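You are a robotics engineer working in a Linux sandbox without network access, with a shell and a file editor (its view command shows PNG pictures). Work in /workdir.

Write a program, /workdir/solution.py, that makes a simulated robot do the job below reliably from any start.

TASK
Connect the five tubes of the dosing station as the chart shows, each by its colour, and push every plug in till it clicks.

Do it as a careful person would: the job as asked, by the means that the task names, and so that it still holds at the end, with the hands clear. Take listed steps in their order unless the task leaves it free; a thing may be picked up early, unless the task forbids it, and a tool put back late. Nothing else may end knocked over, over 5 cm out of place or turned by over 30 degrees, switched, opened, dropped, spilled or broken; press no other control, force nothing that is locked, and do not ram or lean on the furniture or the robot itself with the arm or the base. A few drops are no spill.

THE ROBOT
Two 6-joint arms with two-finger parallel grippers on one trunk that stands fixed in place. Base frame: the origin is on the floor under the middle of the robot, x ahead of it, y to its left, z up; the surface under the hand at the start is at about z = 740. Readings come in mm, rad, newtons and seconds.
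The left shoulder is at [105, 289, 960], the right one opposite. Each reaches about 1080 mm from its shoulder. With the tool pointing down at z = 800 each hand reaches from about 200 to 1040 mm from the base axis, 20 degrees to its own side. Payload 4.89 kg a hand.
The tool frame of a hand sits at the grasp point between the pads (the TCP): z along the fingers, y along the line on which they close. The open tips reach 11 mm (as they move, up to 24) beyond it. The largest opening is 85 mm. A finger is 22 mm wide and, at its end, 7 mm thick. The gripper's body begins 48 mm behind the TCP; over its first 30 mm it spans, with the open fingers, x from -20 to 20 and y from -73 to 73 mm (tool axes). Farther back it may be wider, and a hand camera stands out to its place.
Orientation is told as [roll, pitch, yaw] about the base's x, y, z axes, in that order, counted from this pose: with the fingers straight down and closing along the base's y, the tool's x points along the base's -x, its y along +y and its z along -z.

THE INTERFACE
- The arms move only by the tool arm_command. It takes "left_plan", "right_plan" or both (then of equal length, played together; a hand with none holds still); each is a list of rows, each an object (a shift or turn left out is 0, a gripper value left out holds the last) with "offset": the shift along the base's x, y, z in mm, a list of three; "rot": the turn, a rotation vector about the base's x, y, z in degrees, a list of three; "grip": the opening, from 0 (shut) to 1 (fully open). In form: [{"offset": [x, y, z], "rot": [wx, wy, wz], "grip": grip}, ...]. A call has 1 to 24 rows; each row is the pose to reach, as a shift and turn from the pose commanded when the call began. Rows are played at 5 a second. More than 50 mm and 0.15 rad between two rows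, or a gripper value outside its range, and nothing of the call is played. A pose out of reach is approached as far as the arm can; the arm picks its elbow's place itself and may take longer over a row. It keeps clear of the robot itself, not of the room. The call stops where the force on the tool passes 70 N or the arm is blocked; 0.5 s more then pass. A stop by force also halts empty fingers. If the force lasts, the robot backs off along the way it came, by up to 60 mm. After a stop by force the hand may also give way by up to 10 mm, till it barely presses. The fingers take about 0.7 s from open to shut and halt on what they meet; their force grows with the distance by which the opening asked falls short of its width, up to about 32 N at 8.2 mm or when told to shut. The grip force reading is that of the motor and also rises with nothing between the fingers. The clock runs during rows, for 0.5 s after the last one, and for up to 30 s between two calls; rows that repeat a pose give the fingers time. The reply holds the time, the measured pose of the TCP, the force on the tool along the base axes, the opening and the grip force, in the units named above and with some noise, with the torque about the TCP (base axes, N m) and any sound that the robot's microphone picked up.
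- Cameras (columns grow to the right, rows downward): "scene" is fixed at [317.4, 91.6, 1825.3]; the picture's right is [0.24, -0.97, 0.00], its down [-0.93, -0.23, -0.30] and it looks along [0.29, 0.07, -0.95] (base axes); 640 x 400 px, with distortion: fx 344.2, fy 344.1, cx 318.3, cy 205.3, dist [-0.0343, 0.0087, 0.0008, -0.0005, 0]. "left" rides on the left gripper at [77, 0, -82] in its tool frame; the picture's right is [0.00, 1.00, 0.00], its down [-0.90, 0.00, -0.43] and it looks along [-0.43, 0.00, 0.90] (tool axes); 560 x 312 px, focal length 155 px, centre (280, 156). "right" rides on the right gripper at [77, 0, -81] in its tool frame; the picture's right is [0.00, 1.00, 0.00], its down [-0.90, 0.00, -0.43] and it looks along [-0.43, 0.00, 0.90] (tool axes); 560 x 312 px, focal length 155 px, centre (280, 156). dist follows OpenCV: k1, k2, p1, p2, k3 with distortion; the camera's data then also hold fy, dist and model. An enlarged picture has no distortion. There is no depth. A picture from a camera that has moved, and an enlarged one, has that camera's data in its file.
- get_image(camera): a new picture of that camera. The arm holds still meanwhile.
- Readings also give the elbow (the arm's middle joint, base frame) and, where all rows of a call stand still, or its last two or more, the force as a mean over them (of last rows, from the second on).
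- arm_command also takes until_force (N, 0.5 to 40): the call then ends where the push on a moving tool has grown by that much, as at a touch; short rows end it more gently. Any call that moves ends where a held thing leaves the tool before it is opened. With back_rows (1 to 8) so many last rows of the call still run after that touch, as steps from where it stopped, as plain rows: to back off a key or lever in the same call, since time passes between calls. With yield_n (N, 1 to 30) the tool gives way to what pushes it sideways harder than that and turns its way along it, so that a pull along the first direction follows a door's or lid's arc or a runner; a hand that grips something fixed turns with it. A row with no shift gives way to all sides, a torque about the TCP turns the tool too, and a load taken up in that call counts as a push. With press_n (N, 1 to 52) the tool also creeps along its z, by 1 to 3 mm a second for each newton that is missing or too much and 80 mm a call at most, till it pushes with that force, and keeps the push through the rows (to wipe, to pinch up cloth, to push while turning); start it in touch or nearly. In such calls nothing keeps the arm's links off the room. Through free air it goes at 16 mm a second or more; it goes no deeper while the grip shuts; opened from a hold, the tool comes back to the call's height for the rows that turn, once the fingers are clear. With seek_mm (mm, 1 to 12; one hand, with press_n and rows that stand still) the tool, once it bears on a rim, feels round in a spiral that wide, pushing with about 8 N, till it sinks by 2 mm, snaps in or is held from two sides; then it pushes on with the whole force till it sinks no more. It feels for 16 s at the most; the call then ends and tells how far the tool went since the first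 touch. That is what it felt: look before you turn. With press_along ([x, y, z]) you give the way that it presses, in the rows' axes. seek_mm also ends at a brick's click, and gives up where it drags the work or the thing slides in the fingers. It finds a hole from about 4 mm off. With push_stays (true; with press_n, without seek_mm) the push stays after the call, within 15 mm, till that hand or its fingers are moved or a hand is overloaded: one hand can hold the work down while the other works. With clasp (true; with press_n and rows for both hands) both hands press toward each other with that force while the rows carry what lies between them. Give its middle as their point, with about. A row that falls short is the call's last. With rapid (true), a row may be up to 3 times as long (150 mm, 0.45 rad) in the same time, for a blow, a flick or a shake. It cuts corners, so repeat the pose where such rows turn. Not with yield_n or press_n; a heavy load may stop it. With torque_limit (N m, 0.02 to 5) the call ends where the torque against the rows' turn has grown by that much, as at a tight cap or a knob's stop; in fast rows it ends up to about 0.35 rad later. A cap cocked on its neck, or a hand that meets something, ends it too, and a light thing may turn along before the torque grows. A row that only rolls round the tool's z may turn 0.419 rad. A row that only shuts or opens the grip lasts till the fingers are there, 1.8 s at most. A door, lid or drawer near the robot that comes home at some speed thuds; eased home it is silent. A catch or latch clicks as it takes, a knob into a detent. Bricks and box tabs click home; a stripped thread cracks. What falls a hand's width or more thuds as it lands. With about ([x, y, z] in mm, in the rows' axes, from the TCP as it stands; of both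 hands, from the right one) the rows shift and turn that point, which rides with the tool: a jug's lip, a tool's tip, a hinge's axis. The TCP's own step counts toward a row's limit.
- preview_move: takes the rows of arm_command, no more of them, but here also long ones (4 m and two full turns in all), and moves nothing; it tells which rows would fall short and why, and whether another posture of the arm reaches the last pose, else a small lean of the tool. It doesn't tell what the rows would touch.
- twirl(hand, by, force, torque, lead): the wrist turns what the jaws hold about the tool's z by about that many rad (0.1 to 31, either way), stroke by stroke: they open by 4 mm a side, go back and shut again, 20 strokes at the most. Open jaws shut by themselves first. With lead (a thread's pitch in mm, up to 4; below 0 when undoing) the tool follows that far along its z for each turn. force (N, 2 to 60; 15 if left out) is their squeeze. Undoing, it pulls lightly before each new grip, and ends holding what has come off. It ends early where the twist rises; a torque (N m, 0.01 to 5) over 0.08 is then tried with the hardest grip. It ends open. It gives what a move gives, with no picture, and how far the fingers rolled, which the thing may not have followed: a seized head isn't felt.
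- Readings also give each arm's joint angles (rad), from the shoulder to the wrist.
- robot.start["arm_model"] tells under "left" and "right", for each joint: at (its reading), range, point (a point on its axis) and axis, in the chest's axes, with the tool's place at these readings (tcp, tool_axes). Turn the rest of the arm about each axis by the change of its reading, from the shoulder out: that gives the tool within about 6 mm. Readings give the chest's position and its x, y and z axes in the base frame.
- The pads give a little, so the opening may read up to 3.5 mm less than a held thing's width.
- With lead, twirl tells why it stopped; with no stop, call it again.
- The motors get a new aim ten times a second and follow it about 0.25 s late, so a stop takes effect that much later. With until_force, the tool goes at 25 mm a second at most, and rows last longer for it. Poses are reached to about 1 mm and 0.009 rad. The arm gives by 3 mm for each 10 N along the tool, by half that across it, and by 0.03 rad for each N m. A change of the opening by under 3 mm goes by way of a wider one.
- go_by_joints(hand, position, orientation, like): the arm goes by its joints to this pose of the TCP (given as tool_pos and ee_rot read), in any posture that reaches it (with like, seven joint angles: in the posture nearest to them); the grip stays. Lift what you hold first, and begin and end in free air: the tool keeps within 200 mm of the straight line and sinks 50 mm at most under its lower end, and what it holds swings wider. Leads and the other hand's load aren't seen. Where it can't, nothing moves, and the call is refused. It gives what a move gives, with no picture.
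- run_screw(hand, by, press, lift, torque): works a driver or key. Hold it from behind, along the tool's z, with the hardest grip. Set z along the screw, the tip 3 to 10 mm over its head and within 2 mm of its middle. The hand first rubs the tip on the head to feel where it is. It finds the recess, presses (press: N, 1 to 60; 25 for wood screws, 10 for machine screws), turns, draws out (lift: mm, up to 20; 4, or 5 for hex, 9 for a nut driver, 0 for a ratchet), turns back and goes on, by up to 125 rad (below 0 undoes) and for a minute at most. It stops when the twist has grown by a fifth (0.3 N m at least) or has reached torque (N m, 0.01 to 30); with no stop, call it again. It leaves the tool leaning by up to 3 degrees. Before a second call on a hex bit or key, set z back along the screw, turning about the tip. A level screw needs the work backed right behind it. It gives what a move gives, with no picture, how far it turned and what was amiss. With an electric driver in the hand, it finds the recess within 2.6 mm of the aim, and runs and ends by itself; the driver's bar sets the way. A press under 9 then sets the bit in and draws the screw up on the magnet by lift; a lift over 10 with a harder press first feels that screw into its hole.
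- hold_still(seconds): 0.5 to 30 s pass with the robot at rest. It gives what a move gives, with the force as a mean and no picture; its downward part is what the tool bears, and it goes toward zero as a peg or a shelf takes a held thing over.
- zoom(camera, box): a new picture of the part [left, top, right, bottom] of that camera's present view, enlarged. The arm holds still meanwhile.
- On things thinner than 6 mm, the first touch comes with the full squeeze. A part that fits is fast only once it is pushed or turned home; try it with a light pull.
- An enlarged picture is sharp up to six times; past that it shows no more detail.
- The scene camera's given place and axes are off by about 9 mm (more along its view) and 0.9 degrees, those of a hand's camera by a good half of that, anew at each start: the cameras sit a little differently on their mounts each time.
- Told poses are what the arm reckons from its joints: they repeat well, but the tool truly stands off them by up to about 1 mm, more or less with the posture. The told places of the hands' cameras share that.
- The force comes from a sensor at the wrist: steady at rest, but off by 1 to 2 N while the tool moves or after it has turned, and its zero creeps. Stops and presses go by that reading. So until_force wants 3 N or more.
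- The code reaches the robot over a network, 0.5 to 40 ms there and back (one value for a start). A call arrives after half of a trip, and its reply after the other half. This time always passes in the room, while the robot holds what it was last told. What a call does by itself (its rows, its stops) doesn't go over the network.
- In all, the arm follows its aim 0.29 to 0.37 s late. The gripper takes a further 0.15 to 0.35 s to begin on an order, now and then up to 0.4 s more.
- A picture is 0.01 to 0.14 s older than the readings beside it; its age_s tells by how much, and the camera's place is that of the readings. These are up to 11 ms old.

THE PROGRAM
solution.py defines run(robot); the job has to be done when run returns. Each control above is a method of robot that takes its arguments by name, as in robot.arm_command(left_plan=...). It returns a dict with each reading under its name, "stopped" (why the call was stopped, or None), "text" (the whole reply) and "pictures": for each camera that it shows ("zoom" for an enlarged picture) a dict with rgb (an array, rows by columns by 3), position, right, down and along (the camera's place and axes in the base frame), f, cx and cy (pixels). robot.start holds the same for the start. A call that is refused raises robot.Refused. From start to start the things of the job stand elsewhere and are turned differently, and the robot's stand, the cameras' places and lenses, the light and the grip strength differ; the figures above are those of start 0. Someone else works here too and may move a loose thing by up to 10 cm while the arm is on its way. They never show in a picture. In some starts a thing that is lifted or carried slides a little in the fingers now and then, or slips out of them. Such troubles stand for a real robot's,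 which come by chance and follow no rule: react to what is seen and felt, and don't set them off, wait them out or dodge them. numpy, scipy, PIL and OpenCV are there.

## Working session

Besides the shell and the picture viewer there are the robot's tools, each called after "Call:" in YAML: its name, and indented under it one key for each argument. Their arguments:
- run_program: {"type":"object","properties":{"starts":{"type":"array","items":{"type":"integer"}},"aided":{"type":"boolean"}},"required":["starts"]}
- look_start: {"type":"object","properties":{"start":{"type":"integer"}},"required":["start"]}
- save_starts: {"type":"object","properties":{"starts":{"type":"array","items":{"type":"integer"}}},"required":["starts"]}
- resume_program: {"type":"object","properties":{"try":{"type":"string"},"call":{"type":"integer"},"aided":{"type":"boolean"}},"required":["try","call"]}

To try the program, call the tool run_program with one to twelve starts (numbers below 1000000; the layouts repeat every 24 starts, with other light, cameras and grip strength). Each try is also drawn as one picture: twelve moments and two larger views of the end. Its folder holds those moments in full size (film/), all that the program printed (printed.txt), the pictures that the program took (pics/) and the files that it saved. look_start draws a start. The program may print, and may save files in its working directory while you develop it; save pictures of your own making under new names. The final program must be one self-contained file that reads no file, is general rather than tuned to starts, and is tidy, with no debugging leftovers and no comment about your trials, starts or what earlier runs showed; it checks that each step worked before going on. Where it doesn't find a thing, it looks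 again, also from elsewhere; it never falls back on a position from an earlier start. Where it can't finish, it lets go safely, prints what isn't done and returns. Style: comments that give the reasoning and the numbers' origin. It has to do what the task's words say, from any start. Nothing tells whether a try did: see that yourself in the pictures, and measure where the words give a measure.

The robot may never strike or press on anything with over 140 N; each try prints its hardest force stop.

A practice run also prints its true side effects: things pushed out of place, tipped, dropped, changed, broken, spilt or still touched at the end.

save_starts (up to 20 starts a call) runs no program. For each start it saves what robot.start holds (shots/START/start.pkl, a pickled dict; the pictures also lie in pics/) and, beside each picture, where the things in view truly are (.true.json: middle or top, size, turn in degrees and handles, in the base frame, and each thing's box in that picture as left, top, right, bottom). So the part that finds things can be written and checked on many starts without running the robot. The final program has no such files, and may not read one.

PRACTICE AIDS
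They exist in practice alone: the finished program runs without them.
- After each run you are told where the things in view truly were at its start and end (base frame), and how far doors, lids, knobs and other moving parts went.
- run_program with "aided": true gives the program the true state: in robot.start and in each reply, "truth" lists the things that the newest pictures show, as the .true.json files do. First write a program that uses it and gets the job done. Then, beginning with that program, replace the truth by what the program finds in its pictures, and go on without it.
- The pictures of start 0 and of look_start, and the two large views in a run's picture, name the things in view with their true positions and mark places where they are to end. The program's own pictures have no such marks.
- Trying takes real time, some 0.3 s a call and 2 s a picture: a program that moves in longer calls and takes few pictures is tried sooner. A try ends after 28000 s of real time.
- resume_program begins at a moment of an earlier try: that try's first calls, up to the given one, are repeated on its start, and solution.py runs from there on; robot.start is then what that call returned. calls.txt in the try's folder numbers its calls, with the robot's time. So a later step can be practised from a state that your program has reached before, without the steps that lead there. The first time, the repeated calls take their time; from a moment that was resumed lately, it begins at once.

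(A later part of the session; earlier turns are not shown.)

Call:
run_program:
  starts: [192,193,194,195,196,197,198,199,200,201,202,203]

```text
start 192: the program ran to its end; ended at 588 s after 319 calls; force stops 0; side effects: none; picture: runs/019_start192/film.png
truly, at the start (base frame, mm): blue tube middle [620.0, 391.0, 745.0]; blue plug middle [600.0, 577.0, 748.0], turned 6.0 degrees; blue plug middle [638.0, 204.0, 748.0], turned 6.0 degrees; blue tube middle [654.0, 204.0, 745.0]; blue plug middle [662.0, 391.0, 748.0], turned -2.0 degrees; blue plug middle [649.0, 16.0, 748.0], turned -2.0 degrees; white tube middle [522.0, 163.0, 745.0]; white plug middle [546.0, 349.0, 748.0], turned -8.0 degrees; white plug middle [497.0, -23.0, 748.0], turned -8.0 degrees; yellow tube middle [585.0, -9.0, 745.0]; yellow plug middle [583.0, 179.0, 748.0], turned 1.0 degrees; yellow plug middle [589.0, -196.0, 748.0], turned 1.0 degrees; yellow tube middle [448.0, 27.0, 745.0]; yellow plug middle [464.0, 214.0, 748.0], turned -5.0 degrees; yellow plug middle [431.0, -160.0, 748.0], turned -5.0 degrees; gum can middle [741.0, -171.0, 851.0], turned -96.0 degrees
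truly, at the end (base frame, mm): blue tube middle [567.0, 468.0, 771.0]; blue plug middle [650.0, 531.0, 790.0], turned -92.0 degrees; blue plug middle [677.0, 430.0, 790.0], turned 90.0 degrees; blue tube middle [586.0, 276.0, 773.0]; blue plug middle [677.0, 370.0, 790.0], turned -90.0 degrees; blue plug middle [674.0, 175.0, 790.0], turned 91.0 degrees; white tube middle [581.0, 192.0, 775.0]; white plug middle [677.0, 275.0, 790.0], turned -90.0 degrees; white plug middle [675.0, 119.0, 790.0], turned 91.0 degrees; yellow tube middle [567.0, -97.0, 771.0]; yellow plug middle [677.0, -71.0, 790.0], turned -90.0 degrees; yellow plug middle [649.0, -162.0, 790.0], turned 84.0 degrees; yellow tube middle [578.0, 17.0, 772.0]; yellow plug middle [675.0, 63.0, 790.0], turned -89.0 degrees; yellow plug middle [677.0, -11.0, 790.0], turned 90.0 degrees
All five tubes are connected.

start 193: the program ran to its end; ended at 575 s after 309 calls; force stops 0; side effects: none; picture: runs/019_start193/film.png
truly, at the start (base frame, mm): blue tube middle [643.0, 243.0, 745.0]; blue plug middle [641.0, 431.0, 748.0], turned 0.0 degrees; blue plug middle [643.0, 56.0, 748.0], turned 0.0 degrees; blue tube middle [574.0, 321.0, 745.0]; blue plug middle [581.0, 508.0, 748.0], turned -2.0 degrees; blue plug middle [568.0, 133.0, 748.0], turned -2.0 degrees; white tube middle [504.0, 74.0, 745.0]; white plug middle [506.0, 262.0, 748.0], turned -1.0 degrees; white plug middle [502.0, -113.0, 748.0], turned -1.0 degrees; yellow tube middle [600.0, -42.0, 745.0]; yellow plug middle [629.0, 144.0, 748.0], turned -9.0 degrees; yellow plug middle [570.0, -227.0, 748.0], turned -13.0 degrees; yellow tube middle [591.0, 37.0, 745.0]; yellow plug middle [609.0, 224.0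, 748.0], turned -5.0 degrees; yellow plug middle [563.0, -148.0, 748.0], turned -10.0 degrees; gum can middle [815.0, -225.0, 851.0], turned -97.0 degrees
truly, at the end (base frame, mm): blue tube middle [637.0, 220.0, 772.0]; blue plug middle [727.0, 320.0, 790.0], turned -90.0 degrees; blue plug middle [726.0, 128.0, 790.0], turned 90.0 degrees; blue tube middle [624.0, 436.0, 772.0]; blue plug middle [718.0, 479.0, 790.0], turned -93.0 degrees; blue plug middle [728.0, 380.0, 790.0], turned 90.0 degrees; white tube middle [632.0, 144.0, 774.0]; white plug middle [727.0, 225.0, 790.0], turned -90.0 degrees; white plug middle [727.0, 72.0, 790.0], turned 90.0 degrees; yellow tube middle [628.0, -155.0, 771.0]; yellow plug middle [727.0, -121.0, 790.0], turned -90.0 degrees; yellow plug middle [723.0, -214.0, 790.0], turned 83.0 degrees; yellow tube middle [627.0, -29.0, 773.0]; yellow plug middle [726.0, 16.0, 790.0], turned -90.0 degrees; yellow plug middle [727.0, -61.0, 790.0], turned 90.0 degrees
All five tubes are connected.

start 194: the program ran to its end; ended at 597 s after 321 calls; force stops 0; side effects: none; picture: runs/019_start194/film.png
truly, at the start (base frame, mm): blue tube middle [662.0, 281.0, 745.0]; blue plug middle [631.0, 466.0, 748.0], turned 3.0 degrees; blue plug middle [718.0, 102.0, 748.0], turned 20.0 degrees; blue tube middle [629.0, 197.0, 745.0]; blue plug middle [590.0, 380.0, 748.0], turned 13.0 degrees; blue plug middle [672.0, 14.0, 748.0], turned 17.0 degrees; white tube middle [498.0, 109.0, 745.0]; white plug middle [511.0, 297.0, 748.0], turned -3.0 degrees; white plug middle [486.0, -78.0, 748.0], turned -4.0 degrees; yellow tube middle [634.0, 70.0, 745.0]; yellow plug middle [623.0, 258.0, 748.0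], turned 1.0 degrees; yellow plug middle [643.0, -117.0, 748.0], turned 3.0 degrees; yellow tube middle [535.0, -68.0, 745.0]; yellow plug middle [606.0, 105.0, 748.0], turned -29.0 degrees; yellow plug middle [507.0, -250.0, 748.0], turned 0.0 degrees; gum can middle [817.0, -213.0, 851.0], turned -91.0 degrees
truly, at the end (base frame, mm): blue tube middle [626.0, 417.0, 771.0]; blue plug middle [720.0, 482.0, 790.0], turned -81.0 degrees; blue plug middle [728.0, 380.0, 790.0], turned 90.0 degrees; blue tube middle [637.0, 228.0, 773.0]; blue plug middle [727.0, 320.0, 790.0], turned -90.0 degrees; blue plug middle [728.0, 128.0, 790.0], turned 90.0 degrees; white tube middle [629.0, 139.0, 774.0]; white plug middle [722.0, 221.0, 790.0], turned -88.0 degrees; white plug middle [727.0, 72.0, 790.0], turned 90.0 degrees; yellow tube middle [622.0, -14.0, 772.0]; yellow plug middle [727.0, 16.0, 790.0], turned -90.0 degrees; yellow plug middle [714.0, -62.0, 790.0], turned 90.0 degrees; yellow tube middle [622.0, -177.0, 771.0]; yellow plug middle [714.0, -122.0, 790.0], turned -89.0 degrees; yellow plug middle [725.0, -212.0, 790.0], turned 89.0 degrees
All five tubes are connected.

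start 195: the program ran to its end; ended at 709 s after 363 calls; force stops 0; side effects: none; picture: runs/019_start195/film.png
truly, at the start (base frame, mm): blue tube middle [666.0, 237.0, 745.0]; blue plug middle [675.0, 425.0, 748.0], turned -3.0 degrees; blue plug middle [670.0, 50.0, 748.0], turned 4.0 degrees; blue tube middle [532.0, 214.0, 745.0]; blue plug middle [511.0, 400.0, 748.0], turned 7.0 degrees; blue plug middle [540.0, 28.0, 748.0], turned -4.0 degrees; white tube middle [483.0, 105.0, 745.0]; white plug middle [473.0, 293.0, 748.0], turned 3.0 degrees; white plug middle [493.0, -82.0, 748.0], turned 3.0 degrees; yellow tube middle [658.0, 0.0, 744.0]; yellow plug middle [679.0, 186.0, 748.0], turned -4.0 degrees; yellow plug middle [643.0, -187.0, 748.0], turned -5.0 degrees; yellow tube middle [558.0, -1.0, 745.0]; yellow plug middle [602.0, 181.0, 748.0], turned -15.0 degrees; yellow plug middle [507.0, -182.0, 748.0], turned -15.0 degrees; gum can middle [801.0, -226.0, 851.0], turned -101.0 degrees
truly, at the end (base frame, mm): blue tube middle [634.0, 220.0, 772.0]; blue plug middle [720.0, 321.0, 790.0], turned -89.0 degrees; blue plug middle [727.0, 128.0, 790.0], turned 90.0 degrees; blue tube middle [624.0, 437.0, 773.0]; blue plug middle [726.0, 475.0, 790.0], turned -90.0 degrees; blue plug middle [718.0, 381.0, 790.0], turned 91.0 degrees; white tube middle [631.0, 143.0, 775.0]; white plug middle [726.0, 225.0, 790.0], turned -90.0 degrees; white plug middle [727.0, 72.0, 790.0], turned 90.0 degrees; yellow tube middle [622.0, -145.0, 771.0]; yellow plug middle [727.0, -121.0, 790.0], turned -91.0 degrees; yellow plug middle [710.0, -209.0, 790.0], turned 79.0 degrees; yellow tube middle [629.0, -30.0, 771.0];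 yellow plug middle [726.0, 16.0, 790.0], turned -90.0 degrees; yellow plug middle [728.0, -61.0, 790.0], turned 90.0 degrees
All five tubes are connected.

start 196: the program ran to its end; ended at 658 s after 356 calls; force stops 0; side effects: none; picture: runs/019_start196/film.png
truly, at the start (base frame, mm): blue tube middle [738.0, 329.0, 745.0]; blue plug middle [742.0, 517.0, 748.0], turned -1.0 degrees; blue plug middle [733.0, 142.0, 748.0], turned -1.0 degrees; blue tube middle [605.0, 355.0, 745.0]; blue plug middle [591.0, 542.0, 748.0], turned 4.0 degrees; blue plug middle [632.0, 169.0, 748.0], turned 11.0 degrees; white tube middle [606.0, 207.0, 745.0]; white plug middle [575.0, 392.0, 748.0], turned 10.0 degrees; white plug middle [637.0, 22.0, 748.0], turned 10.0 degrees; yellow tube middle [671.0, 118.0, 745.0]; yellow plug middle [651.0, 304.0, 748.0], turned 7.0 degrees; yellow plug middle [694.0, -68.0, 748.0], turned 7.0 degrees; yellow tube middle [599.0, 41.0, 745.0]; yellow plug middle [565.0, 225.0, 748.0], turned 10.0 degrees; yellow plug middle [632.0, -144.0, 748.0], turned 10.0 degrees; gum can middle [828.0, -121.0, 851.0], turned -95.0 degrees
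truly, at the end (base frame, mm): blue tube middle [689.0, 320.0, 770.0]; blue plug middle [778.0, 420.0, 790.0], turned -90.0 degrees; blue plug middle [778.0, 228.0, 790.0], turned 90.0 degrees; blue tube middle [671.0, 534.0, 771.0]; blue plug middle [761.0, 583.0, 790.0], turned -90.0 degrees; blue plug middle [778.0, 480.0, 790.0], turned 90.0 degrees; white tube middle [683.0, 243.0, 773.0]; white plug middle [778.0, 325.0, 790.0], turned -90.0 degrees; white plug middle [778.0, 172.0, 790.0], turned 90.0 degrees; yellow tube middle [679.0, 85.0, 771.0]; yellow plug middle [778.0, 116.0, 790.0], turned -90.0 degrees; yellow plug middle [778.0, 39.0, 790.0], turned 90.0 degrees; yellow tube middle [659.0, -60.0, 772.0]; yellow plug middle [777.0, -21.0, 790.0], turned -90.0 degrees; yellow plug middle [736.0, -113.0, 790.0], turned 85.0 degrees
All five tubes are connected.

start 197: the program ran to its end; ended at 602 s after 323 calls; force stops 0; side effects: none; picture: runs/019_start197/film.png
truly, at the start (base frame, mm): blue tube middle [642.0, 281.0, 745.0]; blue plug middle [623.0, 468.0, 748.0], turned 6.0 degrees; blue plug middle [659.0, 95.0, 748.0], turned 6.0 degrees; blue tube middle [573.0, 240.0, 745.0]; blue plug middle [579.0, 428.0, 748.0], turned -1.0 degrees; blue plug middle [570.0, 53.0, 748.0], turned -1.0 degrees; white tube middle [468.0, 184.0, 745.0]; white plug middle [463.0, 371.0, 748.0], turned 1.0 degrees; white plug middle [462.0, -4.0, 748.0], turned -4.0 degrees; yellow tube middle [653.0, -12.0, 745.0]; yellow plug middle [624.0, 173.0, 748.0], turned 9.0 degrees; yellow plug middle [684.0, -197.0, 748.0], turned 9.0 degrees; yellow tube middle [483.0, 6.0, 745.0]; yellow plug middle [459.0, 192.0, 748.0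], turned 8.0 degrees; yellow plug middle [501.0, -181.0, 748.0], turned 6.0 degrees; gum can middle [811.0, -224.0, 851.0], turned -95.0 degrees
truly, at the end (base frame, mm): blue tube middle [639.0, 379.0, 781.0]; blue plug middle [706.0, 472.0, 790.0], turned -89.0 degrees; blue plug middle [728.0, 380.0, 790.0], turned 91.0 degrees; blue tube middle [638.0, 234.0, 774.0]; blue plug middle [727.0, 320.0, 790.0], turned -90.0 degrees; blue plug middle [727.0, 128.0, 790.0], turned 90.0 degrees; white tube middle [631.0, 144.0, 774.0]; white plug middle [727.0, 225.0, 790.0], turned -90.0 degrees; white plug middle [726.0, 72.0, 790.0], turned 90.0 degrees; yellow tube middle [626.0, -156.0, 771.0]; yellow plug middle [727.0, -121.0, 790.0], turned -90.0 degrees; yellow plug middle [719.0, -216.0, 790.0], turned 85.0 degrees; yellow tube middle [628.0, -30.0, 771.0]; yellow plug middle [726.0, 16.0, 790.0], turned -90.0 degrees; yellow plug middle [727.0, -61.0, 790.0], turned 90.0 degrees
All five tubes are connected.

start 198: the program ran to its end; ended at 668 s after 367 calls; force stops 0; side effects: none; picture: runs/019_start198/film.png
truly, at the start (base frame, mm): blue tube middle [662.0, 295.0, 745.0]; blue plug middle [649.0, 483.0, 748.0], turned 4.0 degrees; blue plug middle [673.0, 108.0, 748.0], turned 4.0 degrees; blue tube middle [541.0, 296.0, 745.0]; blue plug middle [510.0, 481.0, 748.0], turned 10.0 degrees; blue plug middle [573.0, 112.0, 748.0], turned 10.0 degrees; white tube middle [540.0, 96.0, 745.0]; white plug middle [516.0, 282.0, 748.0], turned 7.0 degrees; white plug middle [563.0, -90.0, 748.0], turned 7.0 degrees; yellow tube middle [609.0, 6.0, 745.0]; yellow plug middle [601.0, 193.0, 748.0], turned 3.0 degrees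; yellow plug middle [619.0, -182.0, 748.0], turned 3.0 degrees; yellow tube middle [494.0, -53.0, 745.0]; yellow plug middle [523.0, 133.0, 748.0], turned -9.0 degrees; yellow plug middle [464.0, -238.0, 748.0], turned -9.0 degrees; developer can middle [813.0, 474.0, 851.0], turned -93.0 degrees
truly, at the end (base frame, mm): blue tube middle [656.0, 187.0, 779.0]; blue plug middle [727.0, 316.0, 790.0], turned -88.0 degrees; blue plug middle [727.0, 128.0, 790.0], turned 91.0 degrees; blue tube middle [626.0, 435.0, 772.0]; blue plug middle [721.0, 479.0, 790.0], turned -93.0 degrees; blue plug middle [728.0, 377.0, 790.0], turned 90.0 degrees; white tube middle [631.0, 144.0, 779.0]; white plug middle [728.0, 225.0, 790.0], turned -90.0 degrees; white plug middle [727.0, 72.0, 790.0], turned 89.0 degrees; yellow tube middle [655.0, 26.0, 772.0]; yellow plug middle [727.0, 16.0, 790.0], turned -91.0 degrees; yellow plug middle [728.0, -61.0, 790.0], turned 90.0 degrees; yellow tube middle [629.0, -175.0, 771.0]; yellow plug middle [727.0, -121.0, 790.0], turned -90.0 degrees; yellow plug middle [727.0, -215.0, 790.0], turned 90.0 degrees
Looking again, since the tube caught on something or slipped out.
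All five tubes are connected.

start 199: the program ran to its end; ended at 640 s after 338 calls; force stops 0; side effects: none; picture: runs/019_start199/film.png
truly, at the start (base frame, mm): blue tube middle [674.0, 182.0, 748.0]; blue plug middle [690.0, 368.0, 748.0], turned -10.0 degrees; blue plug middle [700.0, 0.0, 749.0], turned 19.0 degrees; blue tube middle [551.0, 212.0, 745.0]; blue plug middle [535.0, 399.0, 748.0], turned 6.0 degrees; blue plug middle [566.0, 26.0, 748.0], turned 3.0 degrees; white tube middle [488.0, 90.0, 745.0]; white plug middle [509.0, 276.0, 748.0], turned -2.0 degrees; white plug middle [451.0, -94.0, 748.0], turned -13.0 degrees; yellow tube middle [637.0, -59.0, 745.0]; yellow plug middle [684.0, 122.0, 748.0], turned -12.0 degrees; yellow plug middle [598.0, -242.0, 748.0], turned -12.0 degrees; yellow tube middle [581.0, 21.0, 745.0]; yellow plug middle [598.0, 208.0, 748.0], turned -6.0 degrees; yellow plug middle [555.0, -165.0, 748.0], turned -8.0 degrees; developer can middle [791.0, 480.0, 851.0], turned -83.0 degrees
truly, at the end (base frame, mm): blue tube middle [635.0, 222.0, 772.0]; blue plug middle [728.0, 320.0, 790.0], turned -90.0 degrees; blue plug middle [723.0, 131.0, 790.0], turned 90.0 degrees; blue tube middle [615.0, 419.0, 772.0]; blue plug middle [700.0, 469.0, 790.0], turned -83.0 degrees; blue plug middle [727.0, 380.0, 790.0], turned 90.0 degrees; white tube middle [630.0, 145.0, 775.0]; white plug middle [728.0, 225.0, 790.0], turned -90.0 degrees; white plug middle [723.0, 75.0, 790.0], turned 90.0 degrees; yellow tube middle [627.0, -159.0, 772.0]; yellow plug middle [727.0, -121.0, 790.0], turned -90.0 degrees; yellow plug middle [723.0, -215.0, 790.0], turned 91.0 degrees; yellow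 tube middle [627.0, -31.0, 772.0]; yellow plug middle [722.0, 19.0, 790.0], turned -90.0 degrees; yellow plug middle [727.0, -61.0, 790.0], turned 91.0 degrees
All five tubes are connected.

start 200: the program ran to its end; ended at 599 s after 320 calls; force stops 0; side effects: none; picture: runs/019_start200/film.png
truly, at the start (base frame, mm): blue tube middle [657.0, 245.0, 745.0]; blue plug middle [637.0, 431.0, 748.0], turned 6.0 degrees; blue plug middle [675.0, 58.0, 748.0], turned 6.0 degrees; blue tube middle [581.0, 317.0, 745.0]; blue plug middle [590.0, 504.0, 748.0], turned -3.0 degrees; blue plug middle [573.0, 129.0, 748.0], turned -3.0 degrees; white tube middle [593.0, 132.0, 745.0]; white plug middle [619.0, 318.0, 748.0], turned -8.0 degrees; white plug middle [568.0, -54.0, 748.0], turned -8.0 degrees; yellow tube middle [596.0, -18.0, 745.0]; yellow plug middle [628.0, 166.0, 748.0], turned -14.0 degrees; yellow plug middle [576.0, -205.0, 748.0], turned -6.0 degrees; yellow tube middle [515.0, 59.0, 745.0]; yellow plug middle [522.0, 246.0, 748.0], turned -2.0 degrees; yellow plug middle [508.0, -129.0, 748.0], turned -2.0 degrees; gum can middle [780.0, -218.0, 851.0], turned -93.0 degrees
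truly, at the end (base frame, mm): blue tube middle [637.0, 225.0, 775.0]; blue plug middle [728.0, 320.0, 790.0], turned -90.0 degrees; blue plug middle [727.0, 127.0, 790.0], turned 90.0 degrees; blue tube middle [644.0, 378.0, 786.0]; blue plug middle [715.0, 470.0, 790.0], turned -86.0 degrees; blue plug middle [726.0, 380.0, 790.0], turned 91.0 degrees; white tube middle [607.0, 131.0, 772.0]; white plug middle [672.0, 221.0, 790.0], turned -89.0 degrees; white plug middle [726.0, 72.0, 790.0], turned 90.0 degrees; yellow tube middle [613.0, -148.0, 771.0]; yellow plug middle [727.0, -121.0, 790.0], turned -90.0 degrees; yellow plug middle [689.0, -213.0, 790.0], turned 87.0 degrees; yellow tube middle [628.0, -31.0, 771.0]; yellow plug middle [726.0, 15.0, 790.0], turned -90.0 degrees; yellow plug middle [727.0, -61.0, 790.0], turned 90.0 degrees
All five tubes are connected.

start 201: the program ran to its end; ended at 610 s after 324 calls; force stops 0; side effects: none; picture: runs/019_start201/film.png
truly, at the start (base frame, mm): blue tube middle [664.0, 311.0, 746.0]; blue plug middle [636.0, 496.0, 748.0], turned 8.0 degrees; blue plug middle [703.0, 128.0, 748.0], turned 18.0 degrees; blue tube middle [681.0, 228.0, 745.0]; blue plug middle [697.0, 415.0, 748.0], turned -5.0 degrees; blue plug middle [667.0, 41.0, 748.0], turned -3.0 degrees; white tube middle [497.0, 143.0, 745.0]; white plug middle [517.0, 329.0, 748.0], turned -6.0 degrees; white plug middle [476.0, -43.0, 748.0], turned -6.0 degrees; yellow tube middle [637.0, -70.0, 745.0]; yellow plug middle [615.0, 116.0, 748.0], turned 7.0 degrees; yellow plug middle [662.0, -256.0, 748.0], turned 7.0 degrees; yellow tube middle [524.0, 27.0, 745.0]; yellow plug middle [538.0, 214.0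, 748.0], turned -5.0 degrees; yellow plug middle [507.0, -160.0, 748.0], turned -5.0 degrees; gum can middle [802.0, -230.0, 851.0], turned -102.0 degrees
truly, at the end (base frame, mm): blue tube middle [621.0, 423.0, 770.0]; blue plug middle [717.0, 480.0, 790.0], turned -87.0 degrees; blue plug middle [721.0, 383.0, 790.0], turned 89.0 degrees; blue tube middle [635.0, 228.0, 773.0]; blue plug middle [720.0, 323.0, 790.0], turned -91.0 degrees; blue plug middle [727.0, 128.0, 790.0], turned 90.0 degrees; white tube middle [630.0, 140.0, 774.0]; white plug middle [724.0, 220.0, 790.0], turned -89.0 degrees; white plug middle [728.0, 72.0, 790.0], turned 90.0 degrees; yellow tube middle [617.0, -148.0, 772.0]; yellow plug middle [717.0, -118.0, 790.0], turned -92.0 degrees; yellow plug middle [711.0, -213.0, 790.0], turned 79.0 degrees; yellow tube middle [625.0, -25.0, 771.0]; yellow plug middle [727.0, 16.0, 790.0], turned -90.0 degrees; yellow plug middle [719.0, -58.0, 790.0], turned 88.0 degrees
All five tubes are connected.

start 202: the program ran to its end; ended at 581 s after 311 calls; force stops 0; side effects: none; picture: runs/019_start202/film.png
truly, at the start (base frame, mm): blue tube middle [652.0, 287.0, 745.0]; blue plug middle [647.0, 475.0, 748.0], turned 1.0 degrees; blue plug middle [654.0, 100.0, 748.0], turned 1.0 degrees; blue tube middle [621.0, 170.0, 745.0]; blue plug middle [592.0, 355.0, 748.0], turned 9.0 degrees; blue plug middle [652.0, -15.0, 748.0], turned 9.0 degrees; white tube middle [475.0, 141.0, 745.0]; white plug middle [476.0, 329.0, 748.0], turned -1.0 degrees; white plug middle [473.0, -46.0, 748.0], turned -1.0 degrees; yellow tube middle [600.0, -46.0, 745.0]; yellow plug middle [591.0, 142.0, 748.0],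 turned 3.0 degrees; yellow plug middle [612.0, -233.0, 748.0], turned 3.0 degrees; yellow tube middle [534.0, -5.0, 745.0]; yellow plug middle [531.0, 183.0, 748.0], turned 1.0 degrees; yellow plug middle [536.0, -192.0, 748.0], turned 1.0 degrees; developer can middle [801.0, 481.0, 851.0], turned -86.0 degrees
truly, at the end (base frame, mm): blue tube middle [620.0, 416.0, 770.0]; blue plug middle [710.0, 475.0, 790.0], turned -86.0 degrees; blue plug middle [724.0, 382.0, 790.0], turned 88.0 degrees; blue tube middle [626.0, 229.0, 773.0]; blue plug middle [721.0, 322.0, 790.0], turned -92.0 degrees; blue plug middle [707.0, 123.0, 790.0], turned 92.0 degrees; white tube middle [623.0, 143.0, 776.0]; white plug middle [728.0, 225.0, 790.0], turned -90.0 degrees; white plug middle [709.0, 67.0, 790.0], turned 92.0 degrees; yellow tube middle [629.0, -161.0, 770.0]; yellow plug middle [727.0, -121.0, 790.0], turned -90.0 degrees; yellow plug middle [727.0, -215.0, 790.0], turned 90.0 degrees; yellow tube middle [622.0, -39.0, 771.0]; yellow plug middle [711.0, 11.0, 790.0], turned -88.0 degrees; yellow plug middle [727.0, -61.0, 790.0], turned 90.0 degrees
All five tubes are connected.

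start 203: the program ran to its end; ended at 748 s after 375 calls; force stops 0; side effects: none; picture: runs/019_start203/film.png
truly, at the start (base frame, mm): blue tube middle [542.0, 183.0, 745.0]; blue plug middle [653.0, 316.0, 748.0], turned -23.0 degrees; blue plug middle [388.0, 129.0, 703.0], turned -91.0 degrees; blue tube middle [592.0, 167.0, 747.0]; blue plug middle [567.0, 351.0, 748.0], turned 8.0 degrees; blue plug middle [656.0, -8.0, 748.0], turned 27.0 degrees; white tube middle [501.0, 244.0, 745.0]; white plug middle [528.0, 429.0, 748.0], turned -8.0 degrees; white plug middle [475.0, 58.0, 748.0], turned -6.0 degrees; yellow tube middle [636.0, -43.0, 749.0]; yellow plug middle [693.0, 135.0, 748.0], turned -21.0 degrees; yellow plug middle [596.0, -226.0, 748.0], turned -11.0 degrees; yellow tube middle [558.0, 68.0, 747.0]; yellow plug middle [589.0, 251.0, 749.0], turned -24.0 degrees; yellow plug middle [569.0, -118.0, 748.0], turned 8.0 degrees; developer can middle [820.0, 475.0, 851.0], turned -90.0 degrees
truly, at the end (base frame, mm): blue tube middle [652.0, 380.0, 777.0]; blue plug middle [728.0, 475.0, 790.0], turned -89.0 degrees; blue plug middle [727.0, 379.0, 790.0], turned 91.0 degrees; blue tube middle [640.0, 232.0, 768.0]; blue plug middle [727.0, 320.0, 790.0], turned -90.0 degrees; blue plug middle [727.0, 128.0, 790.0], turned 90.0 degrees; white tube middle [632.0, 143.0, 775.0]; white plug middle [727.0, 225.0, 790.0], turned -90.0 degrees; white plug middle [727.0, 72.0, 790.0], turned 90.0 degrees; yellow tube middle [629.0, -161.0, 772.0]; yellow plug middle [727.0, -121.0, 790.0], turned -90.0 degrees; yellow plug middle [727.0, -215.0, 790.0], turned 90.0 degrees; yellow tube middle [629.0, -30.0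, 771.0]; yellow plug middle [727.0, 16.0, 790.0], turned -90.0 degrees; yellow plug middle [727.0, -61.0, 790.0], turned 90.0 degrees
All five tubes are connected.
```

```bash
cd /workdir && cmp solution.py sol_final1.py && wc -l solution.py && ls runs | tail -15 && cat runs/019_start198/printed.txt | head -30
```

```text
1685 solution.py
018_start185
018_start186
018_start187
019_start192
019_start193
019_start194
019_start195
019_start196
019_start197
019_start198
019_start199
019_start200
019_start201
019_start202
019_start203
Looking again, since the tube caught on something or slipped out.
All five tubes are connected.
```

```bash
cd /workdir && sed -n 1,420p solution.py
```

```text
"""Connects the five tubes of the dosing station.

The hand cameras find the station and are calibrated on the sockets of its feed unit. Then one
plug after the other is gripped, carried to its socket and pushed in till it clicks. The table is
looked over anew before each plug, since moving one tube moves others. A plug that the fingers
can't get at is first nudged aside or pulled to a free place by its tube. Every step is checked by
sight, grip width, force or sound, and one that fails leads to a new look at the table.

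Lengths are in mm, angles in degrees.
"""
import itertools
from collections import Counter
from contextlib import suppress
from dataclasses import dataclass, replace

import cv2
import numpy as np
from scipy import ndimage
from scipy.optimize import least_squares
from scipy.spatial.transform import Rotation

# The station's make. Sizes were measured by triangulation in calibrated pictures.
TABLE_Z = 740.0
SOCKET_Z = TABLE_Z + 50
HOLE_R = 4.2
RING_Z, RING_R = TABLE_Z + 112, 33.0    # the coloured ring on each pump
RING_BACK = 92.0                        # how far the ring's middle lies behind the pump's face
BLOCK, BLOCK_HALF = 40.0, 16.0          # a can's socket sits in a block that stands out from it
TABLE_FRONT, TABLE_LEFT, TABLE_RIGHT = 310.0, 449.0, 441.0  # its edges, from the middle of the row of sockets
WALL_GAP = 23.0                         # from the table's left edge to the wall
# The units from left to right: name, kind, usual place left of the row's middle, width, height,
# and the sockets with their places left of the unit's middle.
UNITS = (
    ('DEV can', 'can', 345, 95, 221, {'OUT': 0}),
    ('DEV pump', 'pump', 220, 115, 104, {'IN': 30, 'OUT': -30}),
    ('WATER can', 'can', 95, 95, 221, {'OUT': 0}),
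    ('FEED', 'feed', -58, 172, 104, {'DEV': 56, 'RINSE': 0, 'GUM': -56}),
    ('GUM pump', 'pump', -221, 115, 104, {'OUT': 30, 'IN': -30}),
    ('GUM can', 'can', -345, 95, 221, {'OUT': 0}),
)
# The chart on the wall: a tube's colour, its left socket and its right socket.
BLUE, WHITE, YELLOW = COLOURS = range(3)
COLOUR_NAMES = ('blue', 'white', 'yellow')
CHART = (
    (BLUE, 'DEV can OUT', 'DEV pump IN'),
    (BLUE, 'DEV pump OUT', 'FEED DEV'),
    (WHITE, 'WATER can OUT', 'FEED RINSE'),
    (YELLOW, 'FEED GUM', 'GUM pump OUT'),
    (YELLOW, 'GUM pump IN', 'GUM can OUT'),
)

# A plug is a six-sided body with a nozzle in front and a boot behind. Places along it count from
# the body's middle.
BODY_HALF, BODY_R, NOZZLE_END, BOOT_END = 15.0, 9.3, 30.0, 26.0
PLUG_Z = TABLE_Z + 8.1                  # the axis of a plug that lies on one of its flats
TUBE_R, TUBE_LENGTH = 3.1, 329.0        # the length from boot to boot
TRACE_STEP = 5.0

# The hands, in the tool's axes. The camera's mount is as given, less the error found at each start.
FINGER_TIP, FINGER_HALF, FINGER_THICK = 24.0, 11.0, 7.0
CAMERA_PLACE = np.array([77.2, 0.0, -81.7])
CAMERA_AXES = np.array([[0, 1, 0], [-0.9026, 0, -0.4305], [-0.4305, 0, 0.9026]]).T
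CAMERA_F, CAMERA_SIZE = 155.1, np.array([560.0, 312.0])
FULL_OPENING = 85.0

# The arms, from robot.start['arm_model']: the left one's upright axis at the shoulder's height,
# the way from the TCP to the wrist, the wrist's link, and its distance from the arm's plane.
ARM_BASE = np.array([60.0, 420.0, 960.0])
WRIST_BACK, WRIST_LINK, WRIST_ASIDE = 242.0, 100.0, 134.0
ARM_REACH = 795.0                       # links of 425 and 392, not quite stretched
WRIST_TURN = 165.0                      # the last joint's range is 175 either way


UP = np.array([0., 0., 1.])
TOOL_DOWN = np.diag([-1., 1., -1.])     # the tool's axes at roll = pitch = yaw = 0


def norm(v):
    return np.linalg.norm(v, axis=-1)


def unit(v):
    return v / norm(v)[..., None]


def lack(value, wanted):
    return np.maximum(wanted - value, 0)


def heading(deg, pitch=0.0):
    """Unit vector at this angle from the base's x, pitched up by so many degrees."""
    a, p = np.broadcast_arrays(np.radians(deg), np.radians(pitch))
    return np.stack([np.cos(a) * np.cos(p), np.sin(a) * np.cos(p), np.sin(p)], -1)


def angle_of(v):
    return np.degrees(np.arctan2(v[..., 1], v[..., 0]))


def wrap(deg):
    return (deg + 180.0) % 360.0 - 180.0


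def tool_axes(pose):
    """A pose is the TCP's x, y, z and the hand's yaw, tilt and roll; also takes rows of poses.

    The hand faces along yaw, leans back by tilt and, about the facing line, to the right by roll.
    """
    angles = np.asarray(pose, float)[..., [3, 5, 4]] * [1, 1, -1]
    return Rotation.from_euler('ZXY', angles, degrees=True).as_matrix() @ TOOL_DOWN


def pose_with(in_tool, at, yaw, tilt, roll=0.0):
    """The pose that puts a point of the tool at a place."""
    pose = np.stack(np.broadcast_arrays(*np.asarray(at, float).T, yaw, tilt, roll), -1)
    return shifted(pose, -tool_axes(pose) @ in_tool)


def shifted(pose, by):
    return pose + np.concatenate([by, np.zeros_like(by)], -1)


def backed(pose, by):
    """The pose drawn back along the fingers."""
    return shifted(pose, -np.asarray(by)[..., None] * tool_axes(pose)[..., 2])


def in_steps(poses, length, angle):
    """The poses along straight lines between the given ones, from the first step on."""
    steps = []
    for a, b in zip(poses, poses[1:]):
        count = np.ceil(max(np.linalg.norm((b - a)[:3]) / length, np.abs(b - a)[3:].sum() / angle, 1))
        steps += [a + (b - a) * (k + 1) / count for k in range(int(count))]
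    return np.array(steps)


def camera_pose(tcp, tool, fix):
    axes = tool @ CAMERA_AXES
    return tcp + tool @ CAMERA_PLACE + axes @ fix[3:], axes @ Rotation.from_rotvec(fix[:3]).as_matrix()


class View:
    """A hand camera's picture; fix is the mount's error (turn and shift in the camera's axes).

    The camera's place is reckoned from the TCP's reading, so that what is seen and where the
    fingers go share the arm's own error.
    """

    def __init__(self, picture, tcp, fix):
        self.rgb = np.asarray(picture['rgb'], np.float32)
        self.f = float(picture['f'])
        # The given centre counts from the picture's edge, OpenCV from the first pixel's middle.
        self.centre = np.array([picture['cx'], picture['cy']], float) - 0.5
        u, _, vt = np.linalg.svd(np.array([picture[k] for k in ('right', 'down', 'along')], float).T)
        self.tcp, self.tool = np.array(tcp, float), u @ vt @ CAMERA_AXES.T
        self.correct(fix)

    def correct(self, fix):
        self.place, self.axes = camera_pose(self.tcp, self.tool, fix)

    def project(self, points):
        q = (np.asarray(points, float) - self.place) @ self.axes
        return self.centre + self.f * q[..., :2] / np.maximum(q[..., 2:], 1e-3)

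    def ray(self, pixel):
        xy = (np.asarray(pixel, float) - self.centre) / self.f
        return unit(np.concatenate([xy, np.ones_like(xy[..., :1])], -1) @ self.axes.T)

    def at_height(self, point, z):
        """The point at height z that looks the same as the given one."""
        d = np.asarray(point, float) - self.place
        return self.place + d * (z - self.place[2]) / np.minimum(d[..., 2:], -1e-3)

    def sees(self, points, margin=0):
        uv = self.project(points)
        size = np.array(self.rgb.shape[1::-1]) - 1
        return np.all((uv >= margin) & (uv <= size - margin), -1)

    def before_fingers(self, points):
        """The fingers fill the picture's lower part; what lies above their tips is never hidden."""
        tip = self.tcp + self.tool @ [FINGER_HALF, 0, FINGER_TIP]
        return self.project(points)[..., 1] < self.project(tip)[1]

    def relative(self, station):
        """The picture divided by the table's colour in it."""
        rows, columns = np.mgrid[0:self.rgb.shape[0]:4, 0:self.rgb.shape[1]:4]
        points = self.at_height(self.place + self.ray(np.stack([columns, rows], -1)), TABLE_Z)
        table = station.on_table(points, 5) & (points[..., 0] < station.face) & self.before_fingers(points)
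        pixels = self.rgb[rows, columns] + 8
        return (self.rgb + 8) / np.median(pixels[table] if table.sum() > 50 else pixels.reshape(-1, 3), 0)

    def sample(self, points, image=None):
        """The picture's values at a two-dimensional array of points in space."""
        uv = np.clip(self.project(points), -9, 9999).astype(np.float32)
        return cv2.remap(self.rgb if image is None else image, uv[..., 0], uv[..., 1],
                         cv2.INTER_LINEAR, borderMode=cv2.BORDER_REPLICATE)


def grid(origin, down, across, rows, columns):
    return (np.asarray(origin, float) + np.arange(rows)[:, None, None] * np.asarray(down, float)
            + np.arange(columns)[None, :, None] * np.asarray(across, float))


def peaks(score, size, floor, most):
    """Row and column of the highest local maxima."""
    rows, columns = np.nonzero((score == ndimage.maximum_filter(score, size)) & (score > floor))
    best = np.argsort(-score[rows, columns])[:most]
    return list(zip(rows[best], columns[best]))


def peak_index(values):
    """Where each row has its maximum, to a fraction of a sample, and that maximum."""
    k = np.clip(np.argmax(values, 1), 1, values.shape[1] - 2)
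    a, b, c = (values[np.arange(len(k)), k + j] for j in (-1, 0, 1))
    return k + np.clip(0.5 * (a - c) / np.minimum(a - 2 * b + c, -1e-9), -1, 1), b


def find_holes(view, near, yaw, across, along):
    """Socket holes seen within so many mm (sideways, up and down) of a point on a face.

    A socket is a black disc in a lighter ring. Gives each one's middle on the face's plane.
    """
    step, rim = 0.5, 11
    side = heading(yaw + 90)
    rows, columns = int(2 * (along + rim) / step), int(2 * (across + rim) / step)
    points = grid(near - UP * (along + rim) - side * (across + rim), UP * step, side * step, rows, columns)
    # The hole may mirror a coloured plug, but stays black in the colour that the plug lacks.
    grey = np.log(view.rgb.min(2) + 12)
    face = view.sample(points, grey)
    y, x = np.mgrid[-20:21, -20:21] * step
    r, sector = np.hypot(x, y), ((np.arctan2(y, x) / np.pi + 1) * 4).astype(int) % 8

    def mean_over(mask):
        return cv2.filter2D(face, -1, (mask / mask.sum()).astype(np.float32))

    score = np.min([mean_over((r > 4.5) & (r < 9) & (sector == k)) for k in range(8)], 0) - mean_over(r < 3)
    score[~view.sees(points, 4)] = 0
    edge = int(rim / step)
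    score = np.pad(score[edge:-edge, edge:-edge], edge)
    holes = [fit_hole(view, grey, points[at], side) for at in peaks(score, 13, 0.1, 12)]
    return [hole for hole in holes if hole is not None]


def fit_hole(view, grey, middle, side):
    """Fits a circle to the black disc's edge; None if it is no round disc of a socket's size."""
    angles = np.linspace(0, 2 * np.pi, 36, endpoint=False)
    spokes = np.stack([np.cos(angles), np.sin(angles)], 1)
    radii = np.arange(1.5, 6.0, 0.125)
    plane = np.array([side, UP])
    for _ in range(3):
        profile = view.sample(middle + (spokes @ plane)[:, None] * radii[:, None], grey)
        index, _ = peak_index(ndimage.gaussian_filter1d(profile, 2, axis=1, order=1, mode='nearest'))
        found = radii[0] + 0.125 * index
        terms = np.column_stack([spokes, np.ones(len(angles))])
        weight = np.ones(len(angles))
        for _ in range(4):
            fit = np.linalg.lstsq(terms * weight[:, None], found * weight, rcond=None)[0]
            miss = np.abs(found - terms @ fit)
            weight = 1 / np.sqrt(1 + (miss / 0.2) ** 2)
        middle = middle + fit[:2] @ plane
    inside = profile[:, radii < fit[2] - 1.2]
    is_dark = inside.size > 0 and np.exp(inside.mean()) - 12 < 70
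    if is_dark and abs(fit[2] / HOLE_R - 1) < 0.25 and np.percentile(miss, 80) < 0.35:
        return middle
    return None


@dataclass
class Unit:
    """A can, a pump or the feed unit. All stand loose; place is the middle of the sockets' face."""
    name: str
    kind: str
    width: float
    height: float
    sockets: dict
    place: np.ndarray
    yaw: float = 0.0
    is_lost: bool = False           # it may not be where it is thought to be
    is_rechecked: bool = False      # it was looked for again since the last push at it

    @property
    def axes(self):
        return np.array([heading(self.yaw), heading(self.yaw + 90), UP]).T

    def point(self, back, left, z):
        return self.place + self.axes @ [back, left, z - SOCKET_Z]

    def boxes(self):
        """Middle and half size of the boxes that it fills; all units are 160 mm deep."""
        front = BLOCK if self.kind == 'can' else 0.0
        boxes = [(self.point((front + 160) / 2, 0, TABLE_Z + self.height / 2),
                  np.array([160 - front, self.width, self.height]) / 2)]
        if self.kind == 'can':
            boxes.append((self.point(BLOCK / 2, 0, SOCKET_Z), np.array([BLOCK / 2, BLOCK_HALF, BLOCK_HALF])))
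        return boxes


class Station:
    """The units, the table's edges and the wall that runs along the table's left edge."""

    def __init__(self, middle):
        self.units = {name: Unit(name, kind, width, height, sockets, np.array([middle[0], middle[1] + left, SOCKET_Z]))
                      for name, kind, left, width, height, sockets in UNITS}
        self.seated = set()     # the sockets that hold their plug
        self.locate_table()

    def locate_table(self):
        """The row stands across the table, before a rail that lets no unit stand farther back."""
        self.face = max(part.place[0] for part in self.units.values())
        middle = np.median([self.units[name].place[1] - left for name, _, left, *_ in UNITS])
        self.front, self.left, self.right = self.face - TABLE_FRONT, middle + TABLE_LEFT, middle - TABLE_RIGHT

    def unit_of(self, socket):
        return self.units[socket.rsplit(' ', 1)[0]]

    def hole(self, socket):
        name, port = socket.rsplit(' ', 1)
        return self.units[name].point(0, self.units[name].sockets[port], SOCKET_Z)

    def free_sockets(self, part):
        """The places of a unit's empty sockets, left of its middle."""
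        return np.array([left for port, left in part.sockets.items() if f'{part.name} {port}' not in self.seated])

    def seated_plug(self, socket):
        colour = next(link[0] for link in CHART if socket in link)
        yaw = self.unit_of(socket).yaw
        return Plug(colour, self.hole(socket) - heading(yaw) * BODY_HALF, yaw, score=1.0, socket=socket)

    def links(self, colour, plugged):
        """The chart's pairs of sockets of this colour of which so many hold their plug."""
        return [link[1:] for link in CHART if link[0] == colour and len(self.seated.intersection(link)) == plugged]

    def on_table(self, points, margin):
        x, y = points[..., 0], points[..., 1]
        return ((x > self.front + margin) & (x < self.face + 70)
                & (y > self.right + margin) & (y < self.left - margin))

    def box_corners(self):
        """The corners of each unit's boxes, 1.5 mm wider for the error of its place."""
        signs = np.array(list(itertools.product((-1, 1), repeat=3)))
        return [middle + signs * (half + 1.5) @ part.axes.T
                for part in self.units.values() for middle, half in part.boxes()]

    def distance(self, points):
        """Each point's distance from the nearest unit or from the wall, below 0 inside them."""
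        nearest = self.left + WALL_GAP - points[..., 1]
        for part in self.units.values():
            for middle, half in part.boxes():
                over = np.abs((points - middle) @ part.axes) - half
                nearest = np.minimum(nearest, norm(np.maximum(over, 0)) + np.minimum(over.max(-1), 0))
        return nearest


def find_pump_rings(view):
    """The middle of the row of sockets from the blue and the yellow ring on the pumps, or None."""
    step = 3.0
    points = grid([view.place[0] + 100, view.place[1] - 550, RING_Z], [step, 0, 0], [0, step, 0], 180, 370)
    colours = view.sample(points) + 8
    seen = view.sees(points, 1)
    shares = colour_shares(colours / np.median(colours[seen], 0)) * seen[..., None]
    y, x = np.mgrid[-16:17, -16:17] * step
    r, quarter = np.hypot(x, y), (x > 0) * 2 + (y > 0)

    def rings(layer):
        def mean_over(mask):
            return cv2.filter2D(layer, -1, (mask / mask.sum()).astype(np.float32))
        score = np.min([mean_over((np.abs(r - RING_R) < 5) & (quarter == k)) for k in range(4)], 0) - mean_over(r < 15)
        return [(score[at], points[at]) for at in peaks(score, 11, 0.12, 4)]

    # Only a blue and a yellow ring that stand as far apart as the two pumps are those of the pumps.
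    apart = UNITS[1][2] - UNITS[4][2]
    pairs = [(a[0] + b[0], a[1], b[1]) for a in rings(shares[..., BLUE]) for b in rings(shares[..., YELLOW])
             if abs(a[1][1] - b[1][1] - apart) < 50 and abs(a[1][0] - b[1][0]) < 120]
    if not pairs:
        return None
    _, blue, yellow = max(pairs, key=lambda pair: pair[0])
    # A unit can stand forward of the rail behind the row but not beyond it.
    return np.array([max(blue[0], yellow[0]) - RING_BACK, (blue[1] + yellow[1]) / 2])


def can_yaw(can, views):
    """The turn at which the edges of a can's socket block and of its foot fit the pictures best."""
    top, foot, half = SOCKET_Z + BLOCK_HALF, TABLE_Z + 3, BLOCK_HALF
    edges = [((1.5, -12, top - 0.5), (1.5, 12, top - 0.5), 1.5), ((BLOCK, -12, top), (BLOCK, 12, top), 2),
             ((5, half - 0.5, top), (36, half - 0.5, top), 1), ((5, 0.5 - half, top), (36, 0.5 - half, top), 1),
             ((BLOCK + 2, -36, foot), (BLOCK + 2, 36, foot), 4)]
    yaws = np.arange(-30, 30.1, 0.5)
    votes = np.zeros(len(yaws))
    for view in views:
        colours = np.log(view.rgb + 12)
        for start, end, slack in edges:
            strength = []
            for yaw in yaws:
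                a, b = (replace(can, yaw=yaw).point(*p) for p in (start, end))
                normal = unit(np.cross(b - a, a - view.place))
                strip = view.sample(grid(a - normal * (slack + 0.6), normal * 0.3, (b - a) / 23,
                                         int(2 * (slack + 0.6) / 0.3) + 1, 24), colours)
                # The median along the edge is deaf to a tube that crosses it.
                strength.append(np.linalg.norm(np.median(strip[3:] - strip[:-3], 1), axis=1).max())
            votes += np.array(strength) / (max(strength) + 0.15)
    return float(yaws[np.argmax(ndimage.gaussian_filter1d(votes, 2))])


def ramp(values, low, high):
    return np.clip((values - low) / (high - low), 0, 1)


def colour_shares(relative):
    """How blue, white and yellow each pixel is, from its colour divided by the table's.

    Dividing takes out the camera's cast and brightness. Against the table, the log of blue over
    red is about 1.1 for blue tubes and -1.7 for yellow ones; white ones are 1.5 times as bright.
    """
    q = np.log(np.maximum(relative, 0.02))
    blueness = q[..., 2] - q[..., 0]
    return np.stack([ramp(blueness, 0.25, 0.7), ramp(np.minimum(q[..., 0], q[..., 2]), 0.08, 0.3),
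                     ramp(-blueness, 0.5, 1.1)], -1).astype(np.float32)


@dataclass(eq=False)
```

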